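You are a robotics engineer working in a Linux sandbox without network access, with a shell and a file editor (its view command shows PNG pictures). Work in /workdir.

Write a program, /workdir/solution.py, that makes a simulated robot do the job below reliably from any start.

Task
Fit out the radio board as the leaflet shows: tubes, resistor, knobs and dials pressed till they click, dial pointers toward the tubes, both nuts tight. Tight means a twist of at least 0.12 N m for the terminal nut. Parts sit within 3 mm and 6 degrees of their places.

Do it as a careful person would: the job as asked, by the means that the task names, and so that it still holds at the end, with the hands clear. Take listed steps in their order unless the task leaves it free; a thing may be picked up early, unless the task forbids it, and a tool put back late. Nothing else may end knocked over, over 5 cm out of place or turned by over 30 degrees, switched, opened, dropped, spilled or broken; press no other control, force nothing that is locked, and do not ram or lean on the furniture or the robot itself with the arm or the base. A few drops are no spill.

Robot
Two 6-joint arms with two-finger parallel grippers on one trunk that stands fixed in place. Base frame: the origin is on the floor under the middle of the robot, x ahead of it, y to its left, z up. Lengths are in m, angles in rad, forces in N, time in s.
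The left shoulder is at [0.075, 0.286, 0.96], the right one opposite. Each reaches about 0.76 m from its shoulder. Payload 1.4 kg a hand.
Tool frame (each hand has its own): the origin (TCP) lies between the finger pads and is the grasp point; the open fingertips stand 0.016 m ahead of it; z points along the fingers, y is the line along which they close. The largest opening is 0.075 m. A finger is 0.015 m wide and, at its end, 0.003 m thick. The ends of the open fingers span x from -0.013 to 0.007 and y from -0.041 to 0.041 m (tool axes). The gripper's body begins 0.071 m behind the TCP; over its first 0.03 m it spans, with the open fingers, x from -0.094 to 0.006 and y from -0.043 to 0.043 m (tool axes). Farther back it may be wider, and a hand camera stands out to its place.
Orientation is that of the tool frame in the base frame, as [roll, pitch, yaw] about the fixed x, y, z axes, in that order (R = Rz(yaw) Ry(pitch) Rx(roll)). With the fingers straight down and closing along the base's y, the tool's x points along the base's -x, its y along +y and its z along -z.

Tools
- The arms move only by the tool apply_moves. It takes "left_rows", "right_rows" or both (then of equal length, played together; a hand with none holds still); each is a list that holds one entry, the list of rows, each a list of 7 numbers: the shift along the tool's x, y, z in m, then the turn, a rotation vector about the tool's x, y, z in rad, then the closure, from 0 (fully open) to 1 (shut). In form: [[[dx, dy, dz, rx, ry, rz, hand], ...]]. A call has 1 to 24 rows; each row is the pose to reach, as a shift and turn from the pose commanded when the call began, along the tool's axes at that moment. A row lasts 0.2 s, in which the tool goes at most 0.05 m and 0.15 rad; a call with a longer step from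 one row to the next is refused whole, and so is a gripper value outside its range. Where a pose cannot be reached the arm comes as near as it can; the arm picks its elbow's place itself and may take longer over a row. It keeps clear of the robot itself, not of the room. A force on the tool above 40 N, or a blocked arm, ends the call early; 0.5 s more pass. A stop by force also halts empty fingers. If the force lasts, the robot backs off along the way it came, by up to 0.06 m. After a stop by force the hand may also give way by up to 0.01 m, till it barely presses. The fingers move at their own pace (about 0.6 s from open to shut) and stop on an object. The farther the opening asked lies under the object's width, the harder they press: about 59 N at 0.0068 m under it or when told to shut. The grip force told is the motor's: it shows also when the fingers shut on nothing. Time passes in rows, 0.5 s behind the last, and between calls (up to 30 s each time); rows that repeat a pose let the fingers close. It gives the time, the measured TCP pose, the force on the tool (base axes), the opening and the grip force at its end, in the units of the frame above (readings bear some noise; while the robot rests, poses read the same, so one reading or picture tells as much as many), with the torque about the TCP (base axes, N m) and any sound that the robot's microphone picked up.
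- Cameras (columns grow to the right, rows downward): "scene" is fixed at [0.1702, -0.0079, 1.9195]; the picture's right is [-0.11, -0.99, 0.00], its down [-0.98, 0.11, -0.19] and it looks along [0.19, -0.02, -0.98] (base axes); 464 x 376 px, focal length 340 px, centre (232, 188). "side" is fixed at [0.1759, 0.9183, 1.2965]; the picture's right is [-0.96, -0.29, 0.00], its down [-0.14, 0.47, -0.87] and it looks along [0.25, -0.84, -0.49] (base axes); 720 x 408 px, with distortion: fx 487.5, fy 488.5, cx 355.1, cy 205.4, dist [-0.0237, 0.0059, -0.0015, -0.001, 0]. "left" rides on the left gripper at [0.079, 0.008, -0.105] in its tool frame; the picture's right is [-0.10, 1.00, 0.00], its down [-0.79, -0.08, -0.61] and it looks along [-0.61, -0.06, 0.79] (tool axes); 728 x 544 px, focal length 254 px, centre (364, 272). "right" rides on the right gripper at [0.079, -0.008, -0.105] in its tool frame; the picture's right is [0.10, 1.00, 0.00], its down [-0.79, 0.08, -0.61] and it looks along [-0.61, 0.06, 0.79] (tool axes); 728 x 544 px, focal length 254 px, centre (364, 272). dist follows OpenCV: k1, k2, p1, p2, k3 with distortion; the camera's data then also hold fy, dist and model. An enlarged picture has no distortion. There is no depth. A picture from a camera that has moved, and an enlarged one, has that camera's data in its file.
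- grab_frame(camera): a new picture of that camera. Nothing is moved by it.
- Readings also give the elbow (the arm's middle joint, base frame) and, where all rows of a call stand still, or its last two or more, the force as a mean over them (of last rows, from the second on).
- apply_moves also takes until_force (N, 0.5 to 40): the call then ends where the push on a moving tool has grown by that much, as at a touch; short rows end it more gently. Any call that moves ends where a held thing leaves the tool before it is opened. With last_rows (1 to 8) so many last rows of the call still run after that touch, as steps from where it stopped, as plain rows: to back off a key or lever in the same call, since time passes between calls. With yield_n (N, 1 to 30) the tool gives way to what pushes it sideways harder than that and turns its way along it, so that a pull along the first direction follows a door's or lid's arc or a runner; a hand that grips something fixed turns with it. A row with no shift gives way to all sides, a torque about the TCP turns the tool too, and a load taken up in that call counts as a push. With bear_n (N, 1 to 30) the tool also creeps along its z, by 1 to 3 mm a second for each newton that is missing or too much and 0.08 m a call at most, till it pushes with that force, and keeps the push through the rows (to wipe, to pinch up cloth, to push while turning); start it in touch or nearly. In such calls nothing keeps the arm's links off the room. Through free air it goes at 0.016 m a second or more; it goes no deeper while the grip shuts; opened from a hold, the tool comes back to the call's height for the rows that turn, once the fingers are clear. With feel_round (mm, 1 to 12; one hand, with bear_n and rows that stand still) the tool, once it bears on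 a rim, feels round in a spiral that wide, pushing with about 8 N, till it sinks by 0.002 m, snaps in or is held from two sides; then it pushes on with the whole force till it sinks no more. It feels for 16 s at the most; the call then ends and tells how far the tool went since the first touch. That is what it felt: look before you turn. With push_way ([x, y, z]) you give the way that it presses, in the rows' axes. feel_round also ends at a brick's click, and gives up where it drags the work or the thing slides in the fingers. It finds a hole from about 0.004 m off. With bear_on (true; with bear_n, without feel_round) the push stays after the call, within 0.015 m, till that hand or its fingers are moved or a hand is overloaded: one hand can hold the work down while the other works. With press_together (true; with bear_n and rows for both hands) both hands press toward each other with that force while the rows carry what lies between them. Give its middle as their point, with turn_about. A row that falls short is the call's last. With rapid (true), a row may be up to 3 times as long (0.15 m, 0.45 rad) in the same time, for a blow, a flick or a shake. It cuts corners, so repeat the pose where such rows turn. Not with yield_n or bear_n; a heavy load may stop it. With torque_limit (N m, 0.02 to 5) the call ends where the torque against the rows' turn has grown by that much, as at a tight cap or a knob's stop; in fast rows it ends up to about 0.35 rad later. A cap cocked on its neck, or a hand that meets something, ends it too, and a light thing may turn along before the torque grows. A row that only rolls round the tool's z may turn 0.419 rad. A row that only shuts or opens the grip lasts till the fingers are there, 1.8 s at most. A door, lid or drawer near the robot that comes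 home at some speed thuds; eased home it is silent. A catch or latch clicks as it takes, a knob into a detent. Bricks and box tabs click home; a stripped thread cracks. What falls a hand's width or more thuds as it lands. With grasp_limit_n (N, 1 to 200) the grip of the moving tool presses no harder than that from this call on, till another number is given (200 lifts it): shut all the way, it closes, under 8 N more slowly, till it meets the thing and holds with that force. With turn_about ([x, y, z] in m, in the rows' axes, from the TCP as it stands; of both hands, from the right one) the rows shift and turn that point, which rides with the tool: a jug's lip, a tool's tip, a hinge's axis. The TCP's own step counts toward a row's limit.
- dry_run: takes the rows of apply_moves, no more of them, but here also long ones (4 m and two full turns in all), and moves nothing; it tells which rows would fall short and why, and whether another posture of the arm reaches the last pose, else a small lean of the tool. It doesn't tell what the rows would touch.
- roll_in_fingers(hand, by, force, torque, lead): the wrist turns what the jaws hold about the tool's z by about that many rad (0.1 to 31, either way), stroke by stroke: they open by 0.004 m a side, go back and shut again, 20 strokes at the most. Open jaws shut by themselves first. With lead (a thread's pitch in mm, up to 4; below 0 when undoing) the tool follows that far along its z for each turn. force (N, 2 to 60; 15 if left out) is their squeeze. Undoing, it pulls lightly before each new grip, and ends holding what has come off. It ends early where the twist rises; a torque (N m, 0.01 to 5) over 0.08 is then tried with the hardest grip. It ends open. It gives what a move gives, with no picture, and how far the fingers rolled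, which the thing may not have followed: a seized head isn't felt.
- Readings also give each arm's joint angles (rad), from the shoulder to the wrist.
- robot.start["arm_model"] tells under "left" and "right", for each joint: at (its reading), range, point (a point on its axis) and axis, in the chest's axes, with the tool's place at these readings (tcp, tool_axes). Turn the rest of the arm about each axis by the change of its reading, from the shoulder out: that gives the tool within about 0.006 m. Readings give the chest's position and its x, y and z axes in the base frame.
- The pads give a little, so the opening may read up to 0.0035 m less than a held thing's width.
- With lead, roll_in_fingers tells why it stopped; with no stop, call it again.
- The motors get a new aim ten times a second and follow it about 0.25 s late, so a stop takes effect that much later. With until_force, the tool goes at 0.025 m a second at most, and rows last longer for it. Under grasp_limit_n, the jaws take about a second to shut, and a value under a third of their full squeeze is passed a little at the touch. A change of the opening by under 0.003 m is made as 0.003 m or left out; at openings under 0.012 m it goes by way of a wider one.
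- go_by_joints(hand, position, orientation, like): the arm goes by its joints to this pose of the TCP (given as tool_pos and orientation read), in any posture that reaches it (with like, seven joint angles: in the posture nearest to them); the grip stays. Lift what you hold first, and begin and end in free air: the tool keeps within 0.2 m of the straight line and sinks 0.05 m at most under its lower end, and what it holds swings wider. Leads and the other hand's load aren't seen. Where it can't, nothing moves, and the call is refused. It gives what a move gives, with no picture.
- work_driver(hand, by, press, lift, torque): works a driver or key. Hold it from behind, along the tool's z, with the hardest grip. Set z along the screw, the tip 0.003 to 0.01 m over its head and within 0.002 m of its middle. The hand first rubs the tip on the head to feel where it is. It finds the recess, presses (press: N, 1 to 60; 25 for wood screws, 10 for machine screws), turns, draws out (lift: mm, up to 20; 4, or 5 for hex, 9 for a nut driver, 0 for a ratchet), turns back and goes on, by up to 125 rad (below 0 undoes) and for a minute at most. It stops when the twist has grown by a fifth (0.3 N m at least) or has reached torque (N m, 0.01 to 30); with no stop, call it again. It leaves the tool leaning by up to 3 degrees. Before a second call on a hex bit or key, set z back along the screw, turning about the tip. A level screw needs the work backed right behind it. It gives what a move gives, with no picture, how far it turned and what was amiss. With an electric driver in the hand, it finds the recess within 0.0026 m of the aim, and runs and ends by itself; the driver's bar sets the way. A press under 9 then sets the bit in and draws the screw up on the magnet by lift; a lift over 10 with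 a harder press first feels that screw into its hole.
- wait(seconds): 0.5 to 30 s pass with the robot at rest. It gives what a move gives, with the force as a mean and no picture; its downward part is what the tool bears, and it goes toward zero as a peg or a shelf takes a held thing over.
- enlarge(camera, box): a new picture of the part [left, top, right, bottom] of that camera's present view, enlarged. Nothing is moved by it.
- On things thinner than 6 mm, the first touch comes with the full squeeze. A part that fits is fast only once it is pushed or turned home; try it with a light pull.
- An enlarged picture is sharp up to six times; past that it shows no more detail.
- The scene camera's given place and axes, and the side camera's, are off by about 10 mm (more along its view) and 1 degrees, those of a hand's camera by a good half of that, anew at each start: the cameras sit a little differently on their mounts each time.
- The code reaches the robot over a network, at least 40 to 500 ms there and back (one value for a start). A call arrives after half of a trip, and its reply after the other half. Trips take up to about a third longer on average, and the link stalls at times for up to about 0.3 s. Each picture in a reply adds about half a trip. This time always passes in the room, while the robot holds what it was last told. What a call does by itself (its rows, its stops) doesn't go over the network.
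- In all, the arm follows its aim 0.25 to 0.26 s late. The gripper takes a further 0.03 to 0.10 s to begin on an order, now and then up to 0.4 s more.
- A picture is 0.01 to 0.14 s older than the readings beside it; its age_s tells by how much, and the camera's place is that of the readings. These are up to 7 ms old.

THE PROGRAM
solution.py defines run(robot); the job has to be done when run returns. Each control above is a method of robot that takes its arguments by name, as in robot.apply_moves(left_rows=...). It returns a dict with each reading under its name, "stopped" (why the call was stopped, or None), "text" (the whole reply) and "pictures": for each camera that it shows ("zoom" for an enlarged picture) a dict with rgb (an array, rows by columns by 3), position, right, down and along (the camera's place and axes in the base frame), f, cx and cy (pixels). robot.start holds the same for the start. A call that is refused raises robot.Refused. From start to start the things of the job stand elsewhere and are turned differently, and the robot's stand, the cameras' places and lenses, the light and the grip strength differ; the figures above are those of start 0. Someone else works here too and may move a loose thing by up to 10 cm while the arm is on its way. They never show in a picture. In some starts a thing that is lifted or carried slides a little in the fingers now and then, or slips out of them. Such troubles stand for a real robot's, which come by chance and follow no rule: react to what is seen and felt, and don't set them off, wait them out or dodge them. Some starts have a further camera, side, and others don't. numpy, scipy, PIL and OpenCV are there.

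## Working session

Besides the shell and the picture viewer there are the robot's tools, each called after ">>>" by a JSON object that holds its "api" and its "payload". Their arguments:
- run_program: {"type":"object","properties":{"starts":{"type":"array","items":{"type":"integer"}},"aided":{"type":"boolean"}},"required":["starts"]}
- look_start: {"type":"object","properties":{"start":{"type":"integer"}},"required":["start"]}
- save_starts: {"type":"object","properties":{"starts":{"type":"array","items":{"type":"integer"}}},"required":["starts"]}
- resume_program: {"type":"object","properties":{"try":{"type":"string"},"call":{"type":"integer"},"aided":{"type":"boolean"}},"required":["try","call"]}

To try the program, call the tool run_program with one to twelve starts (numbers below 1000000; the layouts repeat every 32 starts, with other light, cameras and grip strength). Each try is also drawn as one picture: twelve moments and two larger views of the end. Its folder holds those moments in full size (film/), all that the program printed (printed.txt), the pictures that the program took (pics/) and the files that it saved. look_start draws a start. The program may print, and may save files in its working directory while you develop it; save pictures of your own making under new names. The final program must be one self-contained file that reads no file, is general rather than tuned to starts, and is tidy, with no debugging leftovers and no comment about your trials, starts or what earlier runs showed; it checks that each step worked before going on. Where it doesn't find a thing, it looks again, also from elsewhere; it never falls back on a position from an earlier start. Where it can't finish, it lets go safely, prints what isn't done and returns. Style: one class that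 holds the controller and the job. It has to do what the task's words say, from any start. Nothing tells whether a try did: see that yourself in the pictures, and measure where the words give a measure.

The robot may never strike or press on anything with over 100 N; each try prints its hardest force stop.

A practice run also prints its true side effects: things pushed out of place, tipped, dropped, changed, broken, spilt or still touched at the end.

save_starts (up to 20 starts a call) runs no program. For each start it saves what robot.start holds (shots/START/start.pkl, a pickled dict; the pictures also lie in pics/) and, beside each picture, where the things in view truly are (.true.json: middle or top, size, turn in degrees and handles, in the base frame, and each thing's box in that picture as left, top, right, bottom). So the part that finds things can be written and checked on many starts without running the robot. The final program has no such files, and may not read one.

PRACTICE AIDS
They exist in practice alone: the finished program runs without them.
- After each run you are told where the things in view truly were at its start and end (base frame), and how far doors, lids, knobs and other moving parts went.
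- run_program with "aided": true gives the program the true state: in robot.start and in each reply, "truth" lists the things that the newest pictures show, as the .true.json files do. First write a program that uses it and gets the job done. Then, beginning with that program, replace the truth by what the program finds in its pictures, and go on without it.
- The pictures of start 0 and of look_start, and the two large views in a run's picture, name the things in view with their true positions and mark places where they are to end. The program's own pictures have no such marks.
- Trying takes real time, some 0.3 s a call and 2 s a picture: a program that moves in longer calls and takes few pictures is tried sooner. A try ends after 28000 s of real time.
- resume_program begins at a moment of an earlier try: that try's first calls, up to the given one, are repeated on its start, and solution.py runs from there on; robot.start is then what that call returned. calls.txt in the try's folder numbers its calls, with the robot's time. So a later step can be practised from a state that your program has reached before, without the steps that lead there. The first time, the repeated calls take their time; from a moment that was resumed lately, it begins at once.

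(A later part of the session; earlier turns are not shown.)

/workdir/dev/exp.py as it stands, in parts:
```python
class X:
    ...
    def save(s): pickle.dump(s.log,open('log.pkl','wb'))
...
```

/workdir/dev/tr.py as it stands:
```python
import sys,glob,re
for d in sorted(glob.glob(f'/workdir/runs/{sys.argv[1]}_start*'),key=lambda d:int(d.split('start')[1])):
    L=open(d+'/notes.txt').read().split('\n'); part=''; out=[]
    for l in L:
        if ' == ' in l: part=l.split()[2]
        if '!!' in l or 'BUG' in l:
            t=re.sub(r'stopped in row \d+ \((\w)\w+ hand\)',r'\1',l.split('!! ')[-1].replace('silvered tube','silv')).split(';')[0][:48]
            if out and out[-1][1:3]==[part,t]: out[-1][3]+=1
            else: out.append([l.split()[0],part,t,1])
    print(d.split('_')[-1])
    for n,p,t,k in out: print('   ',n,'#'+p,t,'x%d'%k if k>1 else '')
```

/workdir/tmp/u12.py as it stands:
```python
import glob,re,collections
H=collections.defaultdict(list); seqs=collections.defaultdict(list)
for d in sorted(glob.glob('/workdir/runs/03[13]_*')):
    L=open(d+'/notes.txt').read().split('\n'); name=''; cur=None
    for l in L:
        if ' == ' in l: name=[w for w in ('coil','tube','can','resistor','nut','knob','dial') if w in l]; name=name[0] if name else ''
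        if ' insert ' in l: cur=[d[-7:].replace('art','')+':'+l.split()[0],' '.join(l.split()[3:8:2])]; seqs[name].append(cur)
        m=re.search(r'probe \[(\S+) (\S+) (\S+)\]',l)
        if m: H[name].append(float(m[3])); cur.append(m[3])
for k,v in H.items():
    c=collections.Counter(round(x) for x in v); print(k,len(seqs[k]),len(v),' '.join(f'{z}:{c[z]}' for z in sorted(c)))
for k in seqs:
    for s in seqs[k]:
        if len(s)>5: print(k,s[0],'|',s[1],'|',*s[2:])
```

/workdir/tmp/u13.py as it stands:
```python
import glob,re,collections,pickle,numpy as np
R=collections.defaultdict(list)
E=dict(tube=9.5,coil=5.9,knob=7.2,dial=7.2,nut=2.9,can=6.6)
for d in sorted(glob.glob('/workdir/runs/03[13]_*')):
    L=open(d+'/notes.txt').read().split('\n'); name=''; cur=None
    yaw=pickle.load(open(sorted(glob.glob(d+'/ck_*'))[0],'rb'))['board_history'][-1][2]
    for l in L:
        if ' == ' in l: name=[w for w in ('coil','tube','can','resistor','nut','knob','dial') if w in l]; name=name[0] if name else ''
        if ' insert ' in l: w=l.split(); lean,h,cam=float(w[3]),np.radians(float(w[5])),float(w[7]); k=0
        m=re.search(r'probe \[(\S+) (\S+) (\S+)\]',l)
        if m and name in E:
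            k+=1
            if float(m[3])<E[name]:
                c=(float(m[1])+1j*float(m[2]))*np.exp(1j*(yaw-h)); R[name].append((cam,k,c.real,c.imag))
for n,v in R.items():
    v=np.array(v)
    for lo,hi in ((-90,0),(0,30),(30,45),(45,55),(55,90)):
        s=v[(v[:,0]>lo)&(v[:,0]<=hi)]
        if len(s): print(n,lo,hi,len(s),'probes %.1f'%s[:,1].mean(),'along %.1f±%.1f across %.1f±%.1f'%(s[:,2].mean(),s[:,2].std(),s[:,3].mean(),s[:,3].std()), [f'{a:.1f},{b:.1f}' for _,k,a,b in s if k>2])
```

>>> {"api": "run_program", "payload": {"starts": [128,131,134,137,138,139,140,141,142,144,146,147]}}

```text
start 128: the program ran to its end; ended at 1875 s after 1100 calls; force stops 0; side effects: none; picture: runs/034_start128/film.png
truly, at the start (base frame, m): radio board middle [0.435, -0.05, 0.762], turned -90.0 degrees; green coil middle [0.608, -0.25, 0.768], turned -116.0 degrees; red coil middle [0.596, -0.031, 0.768], turned 5.0 degrees; blue coil middle [0.399, -0.43, 0.768], turned -20.0 degrees; copper shield can middle [0.334, 0.409, 0.773], turned -88.0 degrees; copper shield can middle [0.39, 0.277, 0.773], turned -152.0 degrees; silvered amplifier tube middle [0.594, 0.052, 0.758], turned -160.0 degrees; silvered amplifier tube middle [0.3, 0.214, 0.758], turned -92.0 degrees; silvered amplifier tube middle [0.46, 0.475, 0.758], turned 54.0 degrees; amber detector tube middle [0.666, 0.358, 0.758], turned 30.0 degrees; silvered amplifier tube middle [0.262, 0.037, 0.758], turned -97.0 degrees; tuning dial middle [0.605, -0.143, 0.752], turned 125.0 degrees; tuning dial middle [0.413, -0.508, 0.752], turned 104.0 degrees; rheostat knob middle [0.67, -0.329, 0.75], turned -115.0 degrees; rheostat knob middle [0.29, -0.475, 0.75], turned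 -32.0 degrees; terminal nut middle [0.725, -0.327, 0.746], turned -146.0 degrees
truly, at the end (base frame, m): radio board middle [0.434, -0.05, 0.762], turned -90.0 degrees; green coil middle [0.434, 0.054, 0.794], turned -85.0 degrees; red coil middle [0.435, -0.05, 0.794], turned -88.0 degrees; blue coil middle [0.435, -0.155, 0.794], turned 90.0 degrees; copper shield can middle [0.434, -0.155, 0.797], turned 171.0 degrees; copper shield can middle [0.434, 0.056, 0.797], turned -169.0 degrees; silvered amplifier tube middle [0.498, 0.09, 0.815], turned 96.0 degrees; silvered amplifier tube middle [0.498, 0.02, 0.815], turned 161.0 degrees; silvered amplifier tube middle [0.499, -0.19, 0.815], turned 148.0 degrees; amber detector tube middle [0.498, -0.12, 0.815], turned 132.0 degrees; silvered amplifier tube middle [0.498, -0.05, 0.815], turned 150.0 degrees; tuning dial middle [0.372, 0.0, 0.78], turned -88.0 degrees; tuning dial middle [0.372, -0.1, 0.78], turned -90.0 degrees; rheostat knob middle [0.364, 0.063, 0.778], turned -90.0 degrees; rheostat knob middle [0.365, -0.163, 0.778], turned 118.0 degrees; terminal nut middle [0.431, 0.118, 0.779], turned -122.0 degrees
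not done [] troubles 2 bugs 0

start 131: the program ran to its end; ended at 2830 s after 1443 calls; force stops 0; side effects: none; picture: runs/034_start131/film.png
truly, at the start (base frame, m): radio board middle [0.387, 0.015, 0.762], turned -90.0 degrees; green coil middle [0.283, -0.442, 0.768], turned -1.0 degrees; red coil middle [0.499, -0.469, 0.768], turned -99.0 degrees; blue coil middle [0.344, -0.462, 0.768], turned -145.0 degrees; copper shield can middle [0.31, 0.321, 0.773], turned -17.0 degrees; copper shield can middle [0.238, 0.18, 0.773], turned 72.0 degrees; silvered amplifier tube middle [0.589, 0.403, 0.758], turned 22.0 degrees; silvered amplifier tube middle [0.463, 0.328, 0.79], turned -87.0 degrees; silvered amplifier tube middle [0.31, 0.465, 0.758], turned -48.0 degrees; amber detector tube middle [0.566, 0.159, 0.758], turned -54.0 degrees; silvered amplifier tube middle [0.202, 0.306, 0.757], turned -125.0 degrees; tuning dial middle [0.622, -0.29, 0.752], turned 54.0 degrees; tuning dial middle [0.398, -0.322, 0.752], turned -33.0 degrees; rheostat knob middle [0.431, -0.444, 0.75], turned 159.0 degrees; rheostat knob middle [0.634, -0.4, 0.75], turned -26.0 degrees; terminal nut middle [0.318, -0.296, 0.746], turned -52.0 degrees
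truly, at the end (base frame, m): radio board middle [0.387, 0.014, 0.762], turned -90.0 degrees; green coil middle [0.387, 0.12, 0.794], turned 90.0 degrees; red coil middle [0.387, 0.014, 0.794], turned -89.0 degrees; blue coil middle [0.388, -0.091, 0.794], turned -91.0 degrees; copper shield can middle [0.386, 0.12, 0.797], turned 61.0 degrees; copper shield can middle [0.388, -0.09, 0.797], turned -5.0 degrees; silvered amplifier tube middle [0.45, 0.155, 0.815], turned 86.0 degrees; silvered amplifier tube middle [0.452, -0.125, 0.815], turned 175.0 degrees; silvered amplifier tube middle [0.45, 0.085, 0.815], turned -153.0 degrees; amber detector tube middle [0.451, -0.055, 0.815], turned 123.0 degrees; silvered amplifier tube middle [0.451, 0.015, 0.815], turned -146.0 degrees; tuning dial middle [0.622, -0.29, 0.752], turned 54.0 degrees; tuning dial middle [0.325, 0.064, 0.78], turned -90.0 degrees; rheostat knob middle [0.316, 0.127, 0.778], turned -95.0 degrees; rheostat knob middle [0.318, -0.099, 0.778], turned 47.0 degrees; terminal nut middle [0.32, 0.182, 0.779], turned 97.0 degrees
not done [16] troubles 3 bugs 0

start 134: the program ran to its end; ended at 1913 s after 1074 calls; force stops 0; side effects: none; picture: runs/034_start134/film.png
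truly, at the start (base frame, m): radio board middle [0.395, -0.006, 0.762], turned -91.0 degrees; green coil middle [0.547, -0.175, 0.768], turned 59.0 degrees; red coil middle [0.402, -0.286, 0.768], turned -97.0 degrees; blue coil middle [0.574, -0.333, 0.768], turned -7.0 degrees; copper shield can middle [0.231, 0.206, 0.773], turned 145.0 degrees; copper shield can middle [0.272, 0.329, 0.773], turned 158.0 degrees; silvered amplifier tube middle [0.353, 0.326, 0.758], turned -176.0 degrees; silvered amplifier tube middle [0.645, 0.331, 0.758], turned -44.0 degrees; silvered amplifier tube middle [0.572, 0.137, 0.758], turned 37.0 degrees; amber detector tube middle [0.24, 0.054, 0.758], turned -133.0 degrees; silvered amplifier tube middle [0.246, 0.446, 0.758], turned 17.0 degrees; tuning dial middle [0.641, -0.447, 0.752], turned 171.0 degrees; tuning dial middle [0.395, -0.46, 0.752], turned 165.0 degrees; rheostat knob middle [0.374, -0.364, 0.75], turned 82.0 degrees; rheostat knob middle [0.581, 0.025, 0.75], turned -71.0 degrees; terminal nut middle [0.219, -0.159, 0.746], turned 2.0 degrees
truly, at the end (base frame, m): radio board middle [0.395, -0.006, 0.762], turned -91.0 degrees; green coil middle [0.396, 0.099, 0.794], turned -95.0 degrees; red coil middle [0.394, -0.005, 0.794], turned -89.0 degrees; blue coil middle [0.394, -0.111, 0.794], turned -91.0 degrees; copper shield can middle [0.393, -0.11, 0.797], turned -125.0 degrees; copper shield can middle [0.395, 0.1, 0.797], turned -130.0 degrees; silvered amplifier tube middle [0.459, 0.064, 0.815], turned -171.0 degrees; silvered amplifier tube middle [0.459, -0.006, 0.815], turned 21.0 degrees; silvered amplifier tube middle [0.46, 0.134, 0.815], turned -112.0 degrees; amber detector tube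 middle [0.458, -0.076, 0.815], turned 169.0 degrees; silvered amplifier tube middle [0.457, -0.146, 0.815], turned 148.0 degrees; tuning dial middle [0.332, -0.055, 0.78], turned -91.0 degrees; tuning dial middle [0.333, 0.045, 0.78], turned -90.0 degrees; rheostat knob middle [0.324, -0.118, 0.778], turned 129.0 degrees; rheostat knob middle [0.326, 0.108, 0.778], turned -78.0 degrees; terminal nut middle [0.33, 0.163, 0.779], turned -48.0 degrees
not done [] troubles 2 bugs 0

start 137: the program ran to its end; ended at 1924 s after 1202 calls; force stops 0; side effects: none; picture: runs/034_start137/film.png
truly, at the start (base frame, m): radio board middle [0.435, -0.05, 0.762], turned -90.0 degrees; green coil middle [0.508, -0.512, 0.768], turned -30.0 degrees; red coil middle [0.687, -0.373, 0.768], turned -147.0 degrees; blue coil middle [0.385, -0.498, 0.768], turned -5.0 degrees; copper shield can middle [0.371, 0.264, 0.773], turned 154.0 degrees; copper shield can middle [0.397, 0.38, 0.773], turned -164.0 degrees; silvered amplifier tube middle [0.292, 0.369, 0.758], turned -163.0 degrees; silvered amplifier tube middle [0.617, 0.309, 0.758], turned -169.0 degrees; silvered amplifier tube middle [0.677, 0.213, 0.758], turned -39.0 degrees; amber detector tube middle [0.583, 0.022, 0.758], turned 89.0 degrees; silvered amplifier tube middle [0.68, 0.411, 0.758], turned -155.0 degrees; tuning dial middle [0.283, -0.235, 0.752], turned 107.0 degrees; tuning dial middle [0.392, -0.359, 0.752], turned -35.0 degrees; rheostat knob middle [0.341, -0.436, 0.75], turned -10.0 degrees; rheostat knob middle [0.28, -0.503, 0.75], turned 127.0 degrees; terminal nut middle [0.407, -0.434, 0.746], turned 113.0 degrees
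truly, at the end (base frame, m): radio board middle [0.435, -0.05, 0.762], turned -90.0 degrees; green coil middle [0.435, 0.055, 0.794], turned -92.0 degrees; red coil middle [0.435, -0.05, 0.794], turned -93.0 degrees; blue coil middle [0.435, -0.155, 0.794], turned 89.0 degrees; copper shield can middle [0.434, 0.055, 0.797], turned -139.0 degrees; copper shield can middle [0.434, -0.154, 0.797], turned 117.0 degrees; silvered amplifier tube middle [0.499, -0.19, 0.815], turned 115.0 degrees; silvered amplifier tube middle [0.499, 0.09, 0.815], turned 157.0 degrees; silvered amplifier tube middle [0.499, 0.02, 0.815], turned 153.0 degrees; amber detector tube middle [0.499, -0.12, 0.815], turned 169.0 degrees; silvered amplifier tube middle [0.499, -0.05, 0.815], turned -161.0 degrees; tuning dial middle [0.373, -0.1, 0.78], turned -89.0 degrees; tuning dial middle [0.373, 0.0, 0.78], turned -90.0 degrees; rheostat knob middle [0.365, 0.063, 0.778], turned 83.0 degrees; rheostat knob middle [0.365, -0.163, 0.778], turned -150.0 degrees; terminal nut middle [0.432, 0.118, 0.779], turned 105.0 degrees
not done [] troubles 2 bugs 0

start 138: the program ran to its end; ended at 697 s after 482 calls; force stops 0; side effects: radio coil blue is still touched; picture: runs/034_start138/film.png
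truly, at the start (base frame, m): radio board middle [0.481, -0.045, 0.762], turned -94.0 degrees; green coil middle [0.36, -0.526, 0.768], turned -155.0 degrees; red coil middle [0.409, -0.278, 0.768], turned 93.0 degrees; blue coil middle [0.534, -0.399, 0.768], turned -70.0 degrees; copper shield can middle [0.674, 0.019, 0.773], turned 21.0 degrees; copper shield can middle [0.357, 0.412, 0.773], turned -15.0 degrees; silvered amplifier tube middle [0.493, 0.471, 0.758], turned 30.0 degrees; silvered amplifier tube middle [0.409, 0.22, 0.758], turned -22.0 degrees; silvered amplifier tube middle [0.34, 0.22, 0.758], turned -89.0 degrees; amber detector tube middle [0.757, 0.378, 0.758], turned 138.0 degrees; silvered amplifier tube middle [0.714, 0.246, 0.758], turned -33.0 degrees; tuning dial middle [0.362, -0.429, 0.752], turned 153.0 degrees; tuning dial middle [0.445, -0.503, 0.752], turned -137.0 degrees; rheostat knob middle [0.63, -0.188, 0.75], turned 172.0 degrees; rheostat knob middle [0.323, -0.086, 0.75], turned 38.0 degrees; terminal nut middle [0.673, -0.293, 0.746], turned -96.0 degrees
truly, at the end (base frame, m): radio board middle [0.48, -0.045, 0.762], turned -94.0 degrees; green coil middle [0.488, 0.06, 0.794], turned -96.0 degrees; red coil middle [0.481, -0.045, 0.794], turned 84.0 degrees; blue coil middle [0.218, 0.123, 0.843], turned -150.0 degrees; copper shield can middle [0.674, 0.019, 0.773], turned 21.0 degrees; copper shield can middle [0.357, 0.412, 0.773], turned -15.0 degrees; silvered amplifier tube middle [0.534, -0.189, 0.815], turned 137.0 degrees; silvered amplifier tube middle [0.549, 0.02, 0.815], turned -147.0 degrees; silvered amplifier tube middle [0.544, -0.05, 0.815], turned 171.0 degrees; amber detector tube middle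 [0.539, -0.12, 0.815], turned -132.0 degrees; silvered amplifier tube middle [0.554, 0.09, 0.815], turned -85.0 degrees; tuning dial middle [0.362, -0.429, 0.752], turned 153.0 degrees; tuning dial middle [0.445, -0.503, 0.752], turned -137.0 degrees; rheostat knob middle [0.63, -0.188, 0.75], turned 172.0 degrees; rheostat knob middle [0.323, -0.086, 0.75], turned 38.0 degrees; terminal nut middle [0.673, -0.293, 0.746], turned -96.0 degrees
not done [7, 8, 9, 10, 11, 12, 13, 14, 15, 16] troubles 9 bugs 0

start 139: the program ran to its end; ended at 1820 s after 1157 calls; force stops 0; side effects: radio leak is still touched; picture: runs/034_start139/film.png
truly, at the start (base frame, m): radio board middle [0.376, -0.024, 0.762], turned 91.0 degrees; green coil middle [0.437, -0.522, 0.768], turned 148.0 degrees; red coil middle [0.525, -0.256, 0.755], turned 2.0 degrees; blue coil middle [0.607, -0.49, 0.768], turned 59.0 degrees; copper shield can middle [0.418, 0.464, 0.773], turned 145.0 degrees; copper shield can middle [0.342, 0.242, 0.773], turned 53.0 degrees; silvered amplifier tube middle [0.539, 0.055, 0.758], turned -140.0 degrees; silvered amplifier tube middle [0.371, 0.392, 0.758], turned -62.0 degrees; silvered amplifier tube middle [0.234, 0.404, 0.758], turned 177.0 degrees; amber detector tube middle [0.664, 0.31, 0.758], turned 145.0 degrees; silvered amplifier tube middle [0.553, 0.188, 0.758], turned 24.0 degrees; tuning dial middle [0.548, -0.162, 0.752], turned 135.0 degrees; tuning dial middle [0.706, -0.365, 0.752], turned 17.0 degrees; rheostat knob middle [0.394, -0.275, 0.75], turned -153.0 degrees; rheostat knob middle [0.385, -0.422, 0.75], turned 177.0 degrees; terminal nut middle [0.428, -0.37, 0.746], turned 162.0 degrees
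truly, at the end (base frame, m): radio board middle [0.375, -0.024, 0.762], turned 91.0 degrees; green coil middle [0.376, -0.128, 0.794], turned -90.0 degrees; red coil middle [0.375, -0.024, 0.794], turned 94.0 degrees; blue coil middle [0.373, 0.081, 0.794], turned -91.0 degrees; copper shield can middle [0.372, 0.082, 0.797], turned 65.0 degrees; copper shield can middle [0.377, -0.128, 0.797], turned 3.0 degrees; silvered amplifier tube middle [0.311, -0.025, 0.815], turned 61.0 degrees; silvered amplifier tube middle [0.312, -0.095, 0.815], turned 110.0 degrees; silvered amplifier tube middle [0.313, -0.165, 0.815], turned 105.0 degrees; amber detector tube middle [0.31, 0.045, 0.815], turned 100.0 degrees; silvered amplifier tube middle [0.309, 0.115, 0.815], turned 71.0 degrees; tuning dial middle [0.548, -0.162, 0.752], turned 135.0 degrees; tuning dial middle [0.706, -0.365, 0.752], turned 17.0 degrees; rheostat knob middle [0.394, -0.275, 0.75], turned -153.0 degrees; rheostat knob middle [0.385, -0.422, 0.75], turned 177.0 degrees; terminal nut middle [0.413, -0.306, 0.746], turned 178.0 degrees
not done [10, 11, 12, 13, 14, 15, 16] troubles 11 bugs 0

start 140: the program ran to its end; ended at 2017 s after 1205 calls; force stops 0; side effects: none; picture: runs/034_start140/film.png
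truly, at the start (base frame, m): radio board middle [0.485, -0.05, 0.762], turned -90.0 degrees; green coil middle [0.571, -0.527, 0.768], turned -68.0 degrees; red coil middle [0.677, -0.319, 0.768], turned -81.0 degrees; blue coil middle [0.334, -0.459, 0.768], turned -34.0 degrees; copper shield can middle [0.376, 0.194, 0.773], turned -93.0 degrees; copper shield can middle [0.415, 0.403, 0.773], turned -41.0 degrees; silvered amplifier tube middle [0.684, 0.247, 0.758], turned -142.0 degrees; silvered amplifier tube middle [0.353, 0.275, 0.758], turned -78.0 degrees; silvered amplifier tube middle [0.658, 0.02, 0.758], turned 67.0 degrees; amber detector tube middle [0.764, 0.398, 0.758], turned 30.0 degrees; silvered amplifier tube middle [0.678, 0.13, 0.758], turned -156.0 degrees; tuning dial middle [0.654, -0.208, 0.752], turned -53.0 degrees; tuning dial middle [0.448, -0.299, 0.752], turned 103.0 degrees; rheostat knob middle [0.797, -0.338, 0.75], turned -116.0 degrees; rheostat knob middle [0.337, -0.134, 0.75], turned 117.0 degrees; terminal nut middle [0.536, -0.411, 0.746], turned -147.0 degrees
truly, at the end (base frame, m): radio board middle [0.484, -0.05, 0.762], turned -90.0 degrees; green coil middle [0.484, 0.054, 0.794], turned -87.0 degrees; red coil middle [0.484, -0.05, 0.794], turned -88.0 degrees; blue coil middle [0.484, -0.155, 0.794], turned 94.0 degrees; copper shield can middle [0.484, 0.055, 0.797], turned -166.0 degrees; copper shield can middle [0.484, -0.154, 0.797], turned -146.0 degrees; silvered amplifier tube middle [0.548, -0.05, 0.815], turned -167.0 degrees; silvered amplifier tube middle [0.548, -0.19, 0.815], turned 121.0 degrees; silvered amplifier tube middle [0.548, 0.09, 0.815], turned 149.0 degrees; amber detector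 tube middle [0.548, -0.12, 0.815], turned 168.0 degrees; silvered amplifier tube middle [0.548, 0.02, 0.815], turned -142.0 degrees; tuning dial middle [0.422, 0.0, 0.78], turned -90.0 degrees; tuning dial middle [0.422, -0.1, 0.78], turned -89.0 degrees; rheostat knob middle [0.414, 0.063, 0.778], turned -118.0 degrees; rheostat knob middle [0.414, -0.163, 0.778], turned 23.0 degrees; terminal nut middle [0.481, 0.118, 0.779], turned 174.0 degrees
not done [] troubles 1 bugs 0

start 141: the program ran to its end; ended at 33 s after 12 calls; force stops 0; side effects: none; picture: runs/034_start141/film.png
truly, at the start (base frame, m): radio board middle [0.534, 0.033, 0.762], turned -89.0 degrees; green coil middle [0.487, -0.344, 0.768], turned -67.0 degrees; red coil middle [0.601, -0.411, 0.768], turned -176.0 degrees; blue coil middle [0.521, -0.2, 0.768], turned -21.0 degrees; copper shield can middle [0.393, 0.322, 0.773], turned 1.0 degrees; copper shield can middle [0.473, 0.398, 0.773], turned 70.0 degrees; silvered amplifier tube middle [0.607, 0.547, 0.758], turned -90.0 degrees; silvered amplifier tube middle [0.477, 0.518, 0.758], turned 12.0 degrees; silvered amplifier tube middle [0.699, 0.15, 0.758], turned 75.0 degrees; amber detector tube middle [0.493, 0.27, 0.758], turned 105.0 degrees; silvered amplifier tube middle [0.781, 0.39, 0.758], turned 55.0 degrees; tuning dial middle [0.366, 0.011, 0.752], turned 135.0 degrees; tuning dial middle [0.391, -0.353, 0.752], turned 58.0 degrees; rheostat knob middle [0.527, -0.289, 0.75], turned 105.0 degrees; rheostat knob middle [0.476, -0.399, 0.75], turned 104.0 degrees; terminal nut middle [0.426, -0.454, 0.746], turned -42.0 degrees
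truly, at the end (base frame, m): radio board middle [0.534, 0.033, 0.762], turned -89.0 degrees; green coil middle [0.487, -0.344, 0.768], turned -67.0 degrees; red coil middle [0.601, -0.411, 0.768], turned -176.0 degrees; blue coil middle [0.521, -0.2, 0.768], turned -21.0 degrees; copper shield can middle [0.393, 0.322, 0.773], turned 1.0 degrees; copper shield can middle [0.473, 0.398, 0.773], turned 70.0 degrees; silvered amplifier tube middle [0.607, 0.547, 0.758], turned -90.0 degrees; silvered amplifier tube middle [0.477, 0.518, 0.758], turned 12.0 degrees; silvered amplifier tube middle [0.699, 0.15, 0.758], turned 75.0 degrees; amber detector tube middle [0.493, 0.27, 0.758], turned 105.0 degrees; silvered amplifier tube middle [0.781, 0.39, 0.758], turned 55.0 degrees; tuning dial middle [0.366, 0.011, 0.752], turned 135.0 degrees; tuning dial middle [0.391, -0.353, 0.752], turned 58.0 degrees; rheostat knob middle [0.527, -0.289, 0.75], turned 105.0 degrees; rheostat knob middle [0.476, -0.399, 0.75], turned 104.0 degrees; terminal nut middle [0.426, -0.454, 0.746], turned -42.0 degrees
not done [0, 1, 2, 3, 4, 5, 6, 7, 8, 9, 10, 11, 12, 13, 14, 15, 16] troubles 0 bugs 1

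start 142: the program ran to its end; ended at 2456 s after 1566 calls; force stops 0; side effects: none; picture: runs/034_start142/film.png
truly, at the start (base frame, m): radio board middle [0.528, 0.069, 0.762], turned -88.0 degrees; green coil middle [0.737, -0.276, 0.768], turned -32.0 degrees; red coil middle [0.415, -0.217, 0.768], turned 148.0 degrees; blue coil middle [0.35, -0.402, 0.768], turned 159.0 degrees; copper shield can middle [0.357, 0.252, 0.773], turned -169.0 degrees; copper shield can middle [0.793, 0.438, 0.773], turned 179.0 degrees; silvered amplifier tube middle [0.62, 0.581, 0.758], turned -161.0 degrees; silvered amplifier tube middle [0.404, 0.541, 0.758], turned 10.0 degrees; silvered amplifier tube middle [0.733, 0.323, 0.758], turned -168.0 degrees; amber detector tube middle [0.397, 0.368, 0.758], turned 16.0 degrees; silvered amplifier tube middle [0.31, 0.338, 0.758], turned -91.0 degrees; tuning dial middle [0.734, -0.366, 0.752], turned -99.0 degrees; tuning dial middle [0.337, -0.075, 0.752], turned 126.0 degrees; rheostat knob middle [0.309, 0.045, 0.75], turned -105.0 degrees; rheostat knob middle [0.621, -0.418, 0.75], turned 75.0 degrees; terminal nut middle [0.48, -0.221, 0.746], turned 103.0 degrees
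truly, at the end (base frame, m): radio board middle [0.528, 0.069, 0.762], turned -88.0 degrees; green coil middle [0.525, 0.173, 0.794], turned -86.0 degrees; red coil middle [0.528, 0.07, 0.794], turned -89.0 degrees; blue coil middle [0.53, -0.035, 0.794], turned -89.0 degrees; copper shield can middle [0.531, -0.035, 0.797], turned 133.0 degrees; copper shield can middle [0.524, 0.174, 0.797], turned -146.0 degrees; silvered amplifier tube middle [0.59, 0.141, 0.815], turned 4.0 degrees; silvered amplifier tube middle [0.596, -0.069, 0.815], turned -122.0 degrees; silvered amplifier tube middle [0.587, 0.211, 0.815], turned 176.0 degrees; amber detector tube middle [0.594, 0.001, 0.815], turned 173.0 degrees; silvered amplifier tube middle [0.592, 0.071, 0.815], turned 149.0 degrees; tuning dial middle [0.464, 0.117, 0.78], turned -89.0 degrees; tuning dial middle [0.467, 0.017, 0.78], turned -89.0 degrees; rheostat knob middle [0.461, -0.046, 0.778], turned 18.0 degrees; rheostat knob middle [0.454, 0.18, 0.778], turned 153.0 degrees; terminal nut middle [0.52, 0.237, 0.779], turned 100.0 degrees
not done [] troubles 8 bugs 0

start 144: the program ran to its end; ended at 2214 s after 1315 calls; force stops 0; side effects: none; picture: runs/034_start144/film.png
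truly, at the start (base frame, m): radio board middle [0.311, 0.008, 0.762], turned -92.0 degrees; green coil middle [0.438, -0.429, 0.768], turned 159.0 degrees; red coil middle [0.511, -0.018, 0.768], turned 98.0 degrees; blue coil middle [0.35, -0.23, 0.768], turned -153.0 degrees; copper shield can middle [0.584, 0.454, 0.773], turned 16.0 degrees; copper shield can middle [0.333, 0.341, 0.773], turned 22.0 degrees; silvered amplifier tube middle [0.523, 0.094, 0.758], turned -120.0 degrees; silvered amplifier tube middle [0.534, 0.199, 0.758], turned 77.0 degrees; silvered amplifier tube middle [0.329, 0.5, 0.758], turned 155.0 degrees; amber detector tube middle [0.612, 0.271, 0.758], turned -33.0 degrees; silvered amplifier tube middle [0.242, 0.286, 0.758], turned -176.0 degrees; tuning dial middle [0.311, -0.322, 0.752], turned -94.0 degrees; tuning dial middle [0.417, -0.329, 0.752], turned -149.0 degrees; rheostat knob middle [0.372, -0.496, 0.75], turned 150.0 degrees; rheostat knob middle [0.454, -0.15, 0.75], turned -70.0 degrees; terminal nut middle [0.274, -0.433, 0.746], turned -121.0 degrees
truly, at the end (base frame, m): radio board middle [0.31, 0.008, 0.762], turned -92.0 degrees; green coil middle [0.313, 0.114, 0.794], turned -93.0 degrees; red coil middle [0.31, 0.009, 0.794], turned 91.0 degrees; blue coil middle [0.307, -0.096, 0.794], turned -87.0 degrees; copper shield can middle [0.307, -0.096, 0.797], turned -59.0 degrees; copper shield can middle [0.313, 0.114, 0.797], turned -67.0 degrees; silvered amplifier tube middle [0.376, 0.076, 0.815], turned -166.0 degrees; silvered amplifier tube middle [0.378, 0.146, 0.815], turned -163.0 degrees; silvered amplifier tube middle [0.37, -0.134, 0.815], turned 48.0 degrees; amber detector tube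 middle [0.372, -0.064, 0.815], turned 65.0 degrees; silvered amplifier tube middle [0.374, 0.006, 0.815], turned -151.0 degrees; tuning dial middle [0.246, -0.04, 0.78], turned -92.0 degrees; tuning dial middle [0.25, 0.06, 0.78], turned -92.0 degrees; rheostat knob middle [0.236, -0.102, 0.778], turned -118.0 degrees; rheostat knob middle [0.244, 0.124, 0.778], turned -76.0 degrees; terminal nut middle [0.249, 0.178, 0.779], turned 34.0 degrees
not done [] troubles 2 bugs 0

start 146: the program ran to its end; ended at 607 s after 425 calls; force stops 0; side effects: radio coil red is still touched; picture: runs/034_start146/film.png
truly, at the start (base frame, m): radio board middle [0.435, 0.0, 0.762], turned -90.0 degrees; green coil middle [0.395, -0.317, 0.768], turned -112.0 degrees; red coil middle [0.465, -0.302, 0.768], turned -9.0 degrees; blue coil middle [0.635, -0.161, 0.768], turned 110.0 degrees; copper shield can middle [0.293, -0.019, 0.773], turned 7.0 degrees; copper shield can middle [0.294, 0.405, 0.773], turned 58.0 degrees; silvered amplifier tube middle [0.622, 0.172, 0.758], turned -6.0 degrees; silvered amplifier tube middle [0.688, 0.356, 0.758], turned 175.0 degrees; silvered amplifier tube middle [0.387, 0.264, 0.758], turned -129.0 degrees; amber detector tube middle [0.28, 0.168, 0.758], turned 31.0 degrees; silvered amplifier tube middle [0.508, 0.508, 0.758], turned -71.0 degrees; tuning dial middle [0.642, -0.374, 0.752], turned -5.0 degrees; tuning dial middle [0.29, -0.397, 0.752], turned 165.0 degrees; rheostat knob middle [0.289, -0.139, 0.75], turned -145.0 degrees; rheostat knob middle [0.454, -0.243, 0.75], turned -38.0 degrees; terminal nut middle [0.469, -0.427, 0.746], turned 93.0 degrees
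truly, at the end (base frame, m): radio board middle [0.435, 0.0, 0.762], turned -90.0 degrees; green coil middle [0.435, 0.105, 0.794], turned -89.0 degrees; red coil middle [0.447, -0.001, 0.803], turned 92.0 degrees; blue coil middle [0.635, -0.161, 0.768], turned 110.0 degrees; copper shield can middle [0.293, -0.019, 0.773], turned 7.0 degrees; copper shield can middle [0.294, 0.405, 0.773], turned 58.0 degrees; silvered amplifier tube middle [0.499, 0.14, 0.815], turned 93.0 degrees; silvered amplifier tube middle [0.499, 0.0, 0.815], turned -131.0 degrees; silvered amplifier tube middle [0.499, 0.07, 0.815], turned 145.0 degrees; amber detector tube middle [0.499, -0.07, 0.815], turned 173.0 degrees; silvered amplifier tube middle [0.499, -0.14, 0.815], turned 159.0 degrees; tuning dial middle [0.642, -0.374, 0.752], turned -5.0 degrees; tuning dial middle [0.29, -0.397, 0.752], turned 165.0 degrees; rheostat knob middle [0.289, -0.139, 0.75], turned -145.0 degrees; rheostat knob middle [0.454, -0.243, 0.75], turned -38.0 degrees; terminal nut middle [0.469, -0.427, 0.746], turned 93.0 degrees
not done [6, 7, 8, 9, 10, 11, 12, 13, 14, 15, 16] troubles 9 bugs 0

start 147: the program ran to its end; ended at 984 s after 538 calls; force stops 1, the hardest at 41 N; side effects: radio coil blue is still touched; picture: runs/034_start147/film.png
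truly, at the start (base frame, m): radio board middle [0.479, -0.007, 0.762], turned -91.0 degrees; green coil middle [0.634, -0.17, 0.768], turned 52.0 degrees; red coil middle [0.374, -0.234, 0.768], turned 10.0 degrees; blue coil middle [0.634, 0.004, 0.768], turned 147.0 degrees; copper shield can middle [0.35, 0.445, 0.773], turned -125.0 degrees; copper shield can middle [0.337, 0.173, 0.773], turned -91.0 degrees; silvered amplifier tube middle [0.446, 0.493, 0.758], turned 112.0 degrees; silvered amplifier tube middle [0.357, 0.348, 0.758], turned -96.0 degrees; silvered amplifier tube middle [0.558, 0.482, 0.758], turned -163.0 degrees; amber detector tube middle [0.69, 0.313, 0.758], turned 152.0 degrees; silvered amplifier tube middle [0.443, 0.318, 0.757], turned 149.0 degrees; tuning dial middle [0.369, -0.378, 0.752], turned 44.0 degrees; tuning dial middle [0.417, -0.474, 0.752], turned -37.0 degrees; rheostat knob middle [0.485, -0.467, 0.75], turned 150.0 degrees; rheostat knob middle [0.339, 0.029, 0.75], turned -8.0 degrees; terminal nut middle [0.775, -0.376, 0.746], turned -125.0 degrees
truly, at the end (base frame, m): radio board middle [0.48, -0.007, 0.762], turned -91.0 degrees; green coil middle [0.48, 0.098, 0.794], turned 85.0 degrees; red coil middle [0.479, -0.006, 0.794], turned -92.0 degrees; blue coil middle [0.514, -0.097, 0.878], turned 85.0 degrees; copper shield can middle [0.35, 0.445, 0.773], turned -125.0 degrees; copper shield can middle [0.337, 0.173, 0.773], turned -91.0 degrees; silvered amplifier tube middle [0.542, -0.147, 0.815], turned 152.0 degrees; silvered amplifier tube middle [0.544, -0.007, 0.815], turned 170.0 degrees; silvered amplifier tube middle [0.545, 0.133, 0.815], turned 159.0 degrees; amber detector tube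 middle [0.543, -0.077, 0.815], turned -161.0 degrees; silvered amplifier tube middle [0.544, 0.063, 0.815], turned -104.0 degrees; tuning dial middle [0.369, -0.378, 0.752], turned 44.0 degrees; tuning dial middle [0.417, -0.474, 0.752], turned -37.0 degrees; rheostat knob middle [0.485, -0.467, 0.75], turned 150.0 degrees; rheostat knob middle [0.339, 0.029, 0.75], turned -8.0 degrees; terminal nut middle [0.775, -0.376, 0.746], turned -125.0 degrees
not done [7, 8, 9, 10, 11, 12, 13, 14, 15, 16] troubles 10 bugs 0
```

```bash
cd /workdir; python dev/tr.py 034 | cut -c1-200; cat runs/034_start141/notes.txt | cut -c1-170
```

```text
start128
    384 #5 green coil: it does not go into its place 
    411 #5 green coil: it is no longer where it was 
    1100 #17 The radio is fitted out. 
start131
    453 #3 silv: it is not to be found 
    650 #5 green coil: the way leads out of reach 
    1010 #10 resistor: it does not click 
    1442 #15 CAP 
start134
    170 #2 silv: it does not show in the fingers 
    171 #2 silv: l: the held thing left the tool 
    1074 #17 The radio is fitted out. 
start137
    413 #5 green coil: it does not go into its place x2
    1202 #17 The radio is fitted out. 
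start138
    482 #7 blue coil: it is held the wrong way round 
    482 #7 blue coil: there is no room to put it down x5
    482 #7 Drawing back: there is no room to put it down x3
    482 #7 Not done: blue coil, can, can, resistor, nut, nu 
start139
    555 #5 green coil: it is no longer where it was 
    833 #6 red coil: the arm falls short 
    1156 #10 resistor: the way leads out of reach 
    1157 #10 resistor: there is no room to put it down x5
    1157 #10 Drawing back: there is no room to put it down x3
    1157 #10 Not done: resistor, nut, nut, knob, knob, dial,  
start140
    511 #5 green coil: it does not go into its place 
    1205 #17 The radio is fitted out. 
start141
    12 # Cannot go on: the board is not to be seen 
    12 # 12 BUG Traceback (most recent call last): 
start142
    189 #1 silv: r: the arm was blocked 
    652 #7 blue coil: it does not go into its place 
    738 #7 blue coil: the arm falls short 
    781 #7 blue coil: l: the arm was blocked 
    844 #8 can: the way leads out of reach 
    1017 #10 resistor: it does not click x2
    1409 #13 knob: it is no longer where it was 
    1566 #17 The radio is fitted out. 
start144
    414 #7 blue coil: r: the held thing left the tool 
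    502 #7 blue coil: the arm falls short 
    1315 #17 The radio is fitted out. 
start146
    424 #6 red coil: it has shifted in the fingers 
    425 #6 red coil: there is no room to put it down x5
    425 #6 Drawing back: there is no room to put it down x3
    425 #6 Not done: red coil, blue coil, can, can, resisto 
start147
    396 #7 blue coil: the way leads out of reach 
    534 #7 blue coil: r: the force on the tool passed its l 
    536 #7 blue coil: there is no room to put it down x5
    538 #7 Drawing back: there is no room to put it down x3
    538 #7 Not done: blue coil, can, can, resistor, nut, nu 
6 sight left None
8 sight left None
10 sight left None
12 sight left None
12 !! Cannot go on: the board is not to be seen
12 BUG Traceback (most recent call last):
  File "solution.py", line 2369, in run
    try: b.build()
         ~~~~~~~^^
  File "solution.py", line 2275, in build
    self.finish()
    ~~~~~~~~~~~^^
  File "solution.py", line 2283, in finish
    return self.recover()
           ~~~~~~~~~~~~^^
  File "solution.py", line 2115, in recover
    self.withdraw(hand)
    ~~~~~~~~~~~~~^^^^^^
  File "solution.py", line 2102, in withdraw
    if self.clearances(hand, arm.target, self.obstacles(hand)).min() < 8 * MM:
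                                         ~~~~~~~~~~~~~~^^^^^^
  File "solution.py", line 1238, in obstacles
    return self.things(without) + [block(shift(*centre), 0, 0, -0.065, 0.065, 0.09)
           ~~~~~~~~~~~^^^^^^^^^
  File "solution.py", line 1231, in things
    blocks = TRUNK + self.walls + self.racks + self.reserved + [place_block(self.board, item) for item in BOARD_BLOCKS]
                                                                            ^^^^^^^^^^
  File "solution.py", line 1026, in board
    x, y, yaw = self.board_history[-1]
                ~~~~~~~~~~~~~~~~~~^^^^
IndexError: list index out of range
```

```bash
cd /workdir && sed -i 's#03\[13\]_#034_#' tmp/u12.py tmp/u13.py && python tmp/u12.py; python tmp/u13.py | grep coil; for s in 128 137 140 142; do echo == $s; grep -E "pins|probe|insert|!!|==" runs/034_start$s/notes.txt | awk '/== 5/,/== 8/' | cut -c1-110; done
```

```text
tube 56 60 1:2 2:15 3:1 4:8 5:10 6:8 7:4 8:3 9:4 10:1 11:2 13:1 14:1
coil 38 98 0:7 1:7 2:6 3:4 4:2 5:3 6:1 7:3 8:24 9:35 10:2 15:3 21:1
can 16 16 -3:2 -2:3 -1:11
resistor 11 18 3:2 4:8 5:3 7:3 8:2
nut 14 20 0:8 1:5 2:1 4:3 5:1 6:2
knob 14 15 1:2 2:2 3:2 4:3 5:2 6:3 8:1
dial 13 15 0:3 1:3 2:2 3:2 5:2 6:1 10:2
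coil t128:310 | 44 74 44 | 7.8 7.8 7.7 9.1 7.5 9.0 8.9 7.9
coil t131:570 | 29 19 29 | 8.7 8.8 8.7 8.7 8.6 8.6 9.9
coil t137:340 | 47 19 47 | 7.6 7.6 8.7 8.9 8.8 8.8 8.8 9.0
coil t137:481 | 30 41 30 | 7.6 8.9 9.0 9.1 8.0 9.2 7.9 7.9
coil t138:392 | 38 26 38 | 21.2 14.6 15.4 15.3 2.7
coil t140:436 | 50 60 50 | 7.5 7.6 8.6 8.6 8.6 7.2 7.3 7.5 9.8
coil t142:583 | 43 44 43 | 9.0 8.9 7.6 7.7 9.0 7.7 7.7 7.8
coil t146:347 | 38 80 38 | 7.6 7.5 8.9 8.9 7.6 8.8 8.9
coil t147:456 | 62 15 62 | 7.8 8.9 8.9 7.7 8.9 8.7 9.0
resistor t139:1084 | 18 7 2 | 4.9 7.3 7.8 7.1 7.1 4.5 7.8
nut t131:1070 | 28 65 28 | 4.1 4.2 4.2 0.1
== 128
286 == 5 (green coil) t 458.90
310 pins [-0.4 0.4 1.3 -0.5 0.0 0.0] 0.83 18.73 47.51
310 insert lean 44 to 74 cam 44 tilt 0
319  probe [0.2 0.1 7.8] (-6.10 -5.30 4.30) 4
333  probe [-0.9 0.2 7.8] (4.00 2.60 5.30) 4
343  probe [0.2 0.2 7.7] (3.40 2.00 5.90) 4
351  probe [1.7 0.3 9.1] (-1.00 0.00 5.60) 4
359  probe [-1.1 0.1 7.5] (0.40 0.70 6.20) 4
367  probe [1.9 -1.5 9.0] (2.20 0.20 5.80) 4
375  probe [-3.1 1.0 8.9] (-3.00 -2.30 5.90) 4
383  probe [2.6 -0.8 7.9] (3.50 0.70 5.90) 4
384 !! green coil: it does not go into its place
411 !! green coil: it is no longer where it was
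447 pins [-0.4 2.6 2.0 -0.2 -0.8 -0.0] 0.79 15.65 -6.00
468 pins [0.9 1.0 2.3 -0.0 -0.7 0.0] 0.78 17.99 -6.79
491 pins [0.5 0.4 2.7 0.3 -0.1 -0.0] 0.84 22.22 10.33
491 insert lean 59 to 65 cam 59 tilt 0
501  probe [-0.3 0.3 7.4] (-5.20 -3.30 6.00) 4
503  probe [-0.1 0.2 0.4] (0.60 2.10 6.30) 10
510 == 6 (red coil) t 830.50
536 pins [-2.6 -0.9 3.6 -0.0 0.5 0.0] 0.85 21.14 17.68
536 insert lean 50 to -6 cam 50 tilt -0
546  probe [0.8 0.5 2.7] (-1.60 -2.70 -0.30) 4
553 == 7 (blue coil) t 910.70
576 pins [0.8 0.3 3.0 -0.1 -0.5 0.0] 0.82 16.53 13.68
576 insert lean 44 to 36 cam 44 tilt 0
585  probe [0.6 -0.5 4.5] (3.40 1.10 0.20) 4
592 == 8 (can) t 968.10
== 137
317 == 5 (green coil) t 495.60
340 pins [0.9 0.1 4.4 -0.7 -1.6 -0.0] 0.86 26.74 -38.16
340 insert lean 47 to 19 cam 47 tilt 0
350  probe [-0.4 0.2 7.6] (1.00 -0.40 4.10) 4
358  probe [0.5 0.2 7.6] (3.30 2.40 2.40) 4
366  probe [-0.4 -2.1 8.7] (-4.00 -3.70 4.80) 4
376  probe [-0.6 1.9 8.9] (-0.70 -0.30 6.50) 4
384  probe [1.0 -0.9 8.8] (-0.10 0.60 4.40) 4
390  probe [-0.3 -1.2 8.8] (-0.20 0.00 4.70) 4
404  probe [0.1 -2.3 8.8] (-2.40 -5.60 5.80) 4
412  probe [-1.5 2.7 9.0] (-1.50 -1.60 5.00) 4
413 !! green coil: it does not go into its place
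481 pins [2.7 1.4 2.9 -0.8 -5.5 0.0] 0.91 20.89 -4.38
481 insert lean 30 to 41 cam 30 tilt 2
492  probe [-1.9 -0.2 7.6] (1.80 1.70 3.80) 4
500  probe [-0.3 1.0 8.9] (2.50 2.00 5.10) 4
510  probe [-0.4 0.9 9.0] (-1.60 -2.40 3.70) 4
518  probe [1.1 -0.8 9.1] (2.50 2.40 6.30) 4
524  probe [-1.4 -0.8 8.0] (-5.90 -2.80 2.20) 4
532  probe [2.2 -2.0 9.2] (-2.60 -2.40 4.90) 4
542  probe [-1.3 0.6 7.9] (4.40 4.00 5.30) 4
550  probe [-1.3 0.1 7.9] (2.70 1.20 5.70) 4
551 !! green coil: it does not go into its place
594 pins [0.1 -1.8 2.5 0.8 0.4 -0.0] 0.84 29.25 1.53
618 pins [0.5 -0.4 0.3 -0.8 -0.7 0.0] 0.84 13.39 4.75
618 insert lean 60 to -44 cam 60 tilt 0
627  probe [-0.7 -0.2 3.3] (5.30 -2.80 0.30) 4
634 == 6 (red coil) t 989.60
657 pins [0.3 1.8 2.2 -0.5 0.5 -0.0] 0.83 19.01 -79.31
657 insert lean 45 to 77 cam 45 tilt -1
669  probe [-0.3 -0.1 2.8] (-0.20 1.10 1.20) 4
676 == 7 (blue coil) t 1048.20
697 pins [0.5 -1.6 3.3 -0.1 -0.3 0.0] 0.79 15.71 -9.11
697 insert lean 38 to 7 cam 38 tilt -0
706  probe [0.7 -0.5 1.8] (1.20 0.10 1.00) 4
713 == 8 (can) t 1100.50
== 140
415 == 5 (green coil) t 682.80
436 pins [-1.8 -1.1 4.4 0.2 -0.1 0.0] 0.80 21.80 -8.92
436 insert lean 50 to 60 cam 50 tilt 0
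446  probe [-1.2 0.3 7.5] (-5.20 -3.60 5.30) 4
454  probe [-0.0 0.5 7.6] (-0.90 -0.40 1.00) 4
466  probe [2.2 0.5 8.6] (2.50 1.90 4.10) 4
476  probe [0.7 -1.6 8.6] (2.20 0.70 7.10) 4
484  probe [0.9 0.1 8.6] (0.00 -1.00 5.90) 4
496  probe [-1.9 0.5 7.2] (2.40 1.40 6.80) 4
498  probe [-1.5 0.3 7.3] (-4.00 -3.80 10.00) 10
504  probe [-1.3 0.3 7.5] (-5.20 -3.50 3.80) 4
510  probe [-3.4 0.9 9.8] (1.30 0.40 6.20) 4
511 !! green coil: it does not go into its place
547 pins [0.2 3.0 4.6 0.3 0.7 0.0] 0.67 18.52 3.37
576 pins [-1.3 0.2 4.5 -0.3 -0.2 0.0] 0.79 23.55 4.70
576 insert lean 64 to 28 cam 64 tilt 1
588  probe [0.5 -0.6 4.0] (-0.10 -0.40 2.10) 4
595 == 6 (red coil) t 951.20
614 pins [1.1 -0.4 4.1 -0.5 0.1 -0.0] 0.77 15.12 13.62
614 insert lean 43 to 13 cam 43 tilt -0
623  probe [0.6 0.0 4.8] (4.10 2.20 0.00) 4
630 == 7 (blue coil) t 1000.80
649 pins [-1.3 0.4 4.3 0.2 0.1 -0.0] 0.83 24.64 3.90
649 insert lean 46 to 44 cam 46 tilt 0
659  probe [0.4 0.0 1.6] (-1.20 0.00 0.30) 4
666 == 8 (can) t 1055.90
== 142
421 == 5 (green coil) t 603.30
454 pins [-0.8 -2.9 3.7 -0.0 1.1 0.0] 0.74 18.75 3.89
483 pins [1.8 -0.3 1.3 -0.3 -1.4 0.0] 0.69 16.79 0.66
508 pins [1.5 3.4 4.6 -0.1 0.8 -0.0] 0.84 22.26 0.33
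508 insert lean 66 to -53 cam 66 tilt -1
520  probe [-0.6 -1.5 0.8] (0.70 -1.80 2.80) 4
527 == 6 (red coil) t 770.50
548 pins [5.6 0.1 1.5 0.5 0.5 -0.0] 0.79 7.20 8.91
548 insert lean 43 to 39 cam 43 tilt -0
557  probe [-0.8 -0.3 0.5] (-4.10 4.40 2.90) 4
564 == 7 (blue coil) t 826.80
583 pins [-0.6 -1.4 4.0 0.3 -0.4 0.0] 0.77 17.19 6.32
583 insert lean 43 to 44 cam 43 tilt 0
593  probe [-1.3 1.4 9.0] (1.60 0.10 4.50) 4
603  probe [0.3 -1.7 8.9] (-8.50 -3.20 6.30) 4
611  probe [0.3 0.2 7.6] (-1.50 -0.60 4.30) 4
621  probe [0.7 0.2 7.7] (1.70 0.50 4.10) 4
629  probe [2.1 -2.8 9.0] (1.40 1.00 4.80) 4
637  probe [-0.2 0.0 7.7] (0.80 0.00 5.20) 4
645  probe [0.7 0.2 7.7] (5.60 2.30 2.80) 4
651  probe [0.8 0.1 7.8] (-6.10 -3.60 4.30) 4
652 !! blue coil: it does not go into its place
738 !! blue coil: the arm falls short
770 pins [-0.1 3.2 3.8 -0.2 0.1 0.0] 0.81 18.76 -0.98
770 insert lean 60 to -32 cam 60 tilt -1
780  probe [-0.4 -0.1 6.5] (3.80 -3.00 2.40) 4
781 !! blue coil: stopped in row 4 (left hand): the arm was blocked; the commanded pose is now the measured on
818 pins [-2.4 2.0 3.2 -0.2 -0.1 -0.0] 0.81 10.24 1.99
818 insert lean 65 to -7 cam 65 tilt 0
828  probe [-0.5 -0.2 1.9] (0.20 0.10 3.00) 4
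835 == 8 (can) t 1269.70Traceback (most recent call last):
  File "/workdir/tmp/u13.py", line 6, in <module>
    yaw=pickle.load(open(sorted(glob.glob(d+'/ck_*'))[0],'rb'))['board_history'][-1][2]
                         ~~~~~~~~~~~~~~~~~~~~~~~~~~~~^^^
IndexError: list index out of range
```

```bash
cd /workdir && ls runs/034_start141/pics; python - <<'E'
from PIL import Image
import glob,numpy as np
F=sorted(glob.glob('/workdir/runs/034_start141/pics/*.png'))
F=[f for f in F if 'zoom' in f][:3]+[f for f in F if '000_right' in f]
ims=[Image.open(f).convert('RGB').resize((600,448)) for f in F]
Image.fromarray(np.vstack([np.hstack(ims[:2]),np.hstack(ims[2:])])).save('/workdir/tmp/m.png')
E
```

```text
000_left.json
000_left.png
000_right.json
000_right.png
000_scene.json
000_scene.png
000_side.json
000_side.png
007_zoom.json
007_zoom.png
010_zoom.json
010_zoom.png
013_zoom.json
013_zoom.png
016_zoom.json
016_zoom.png
```

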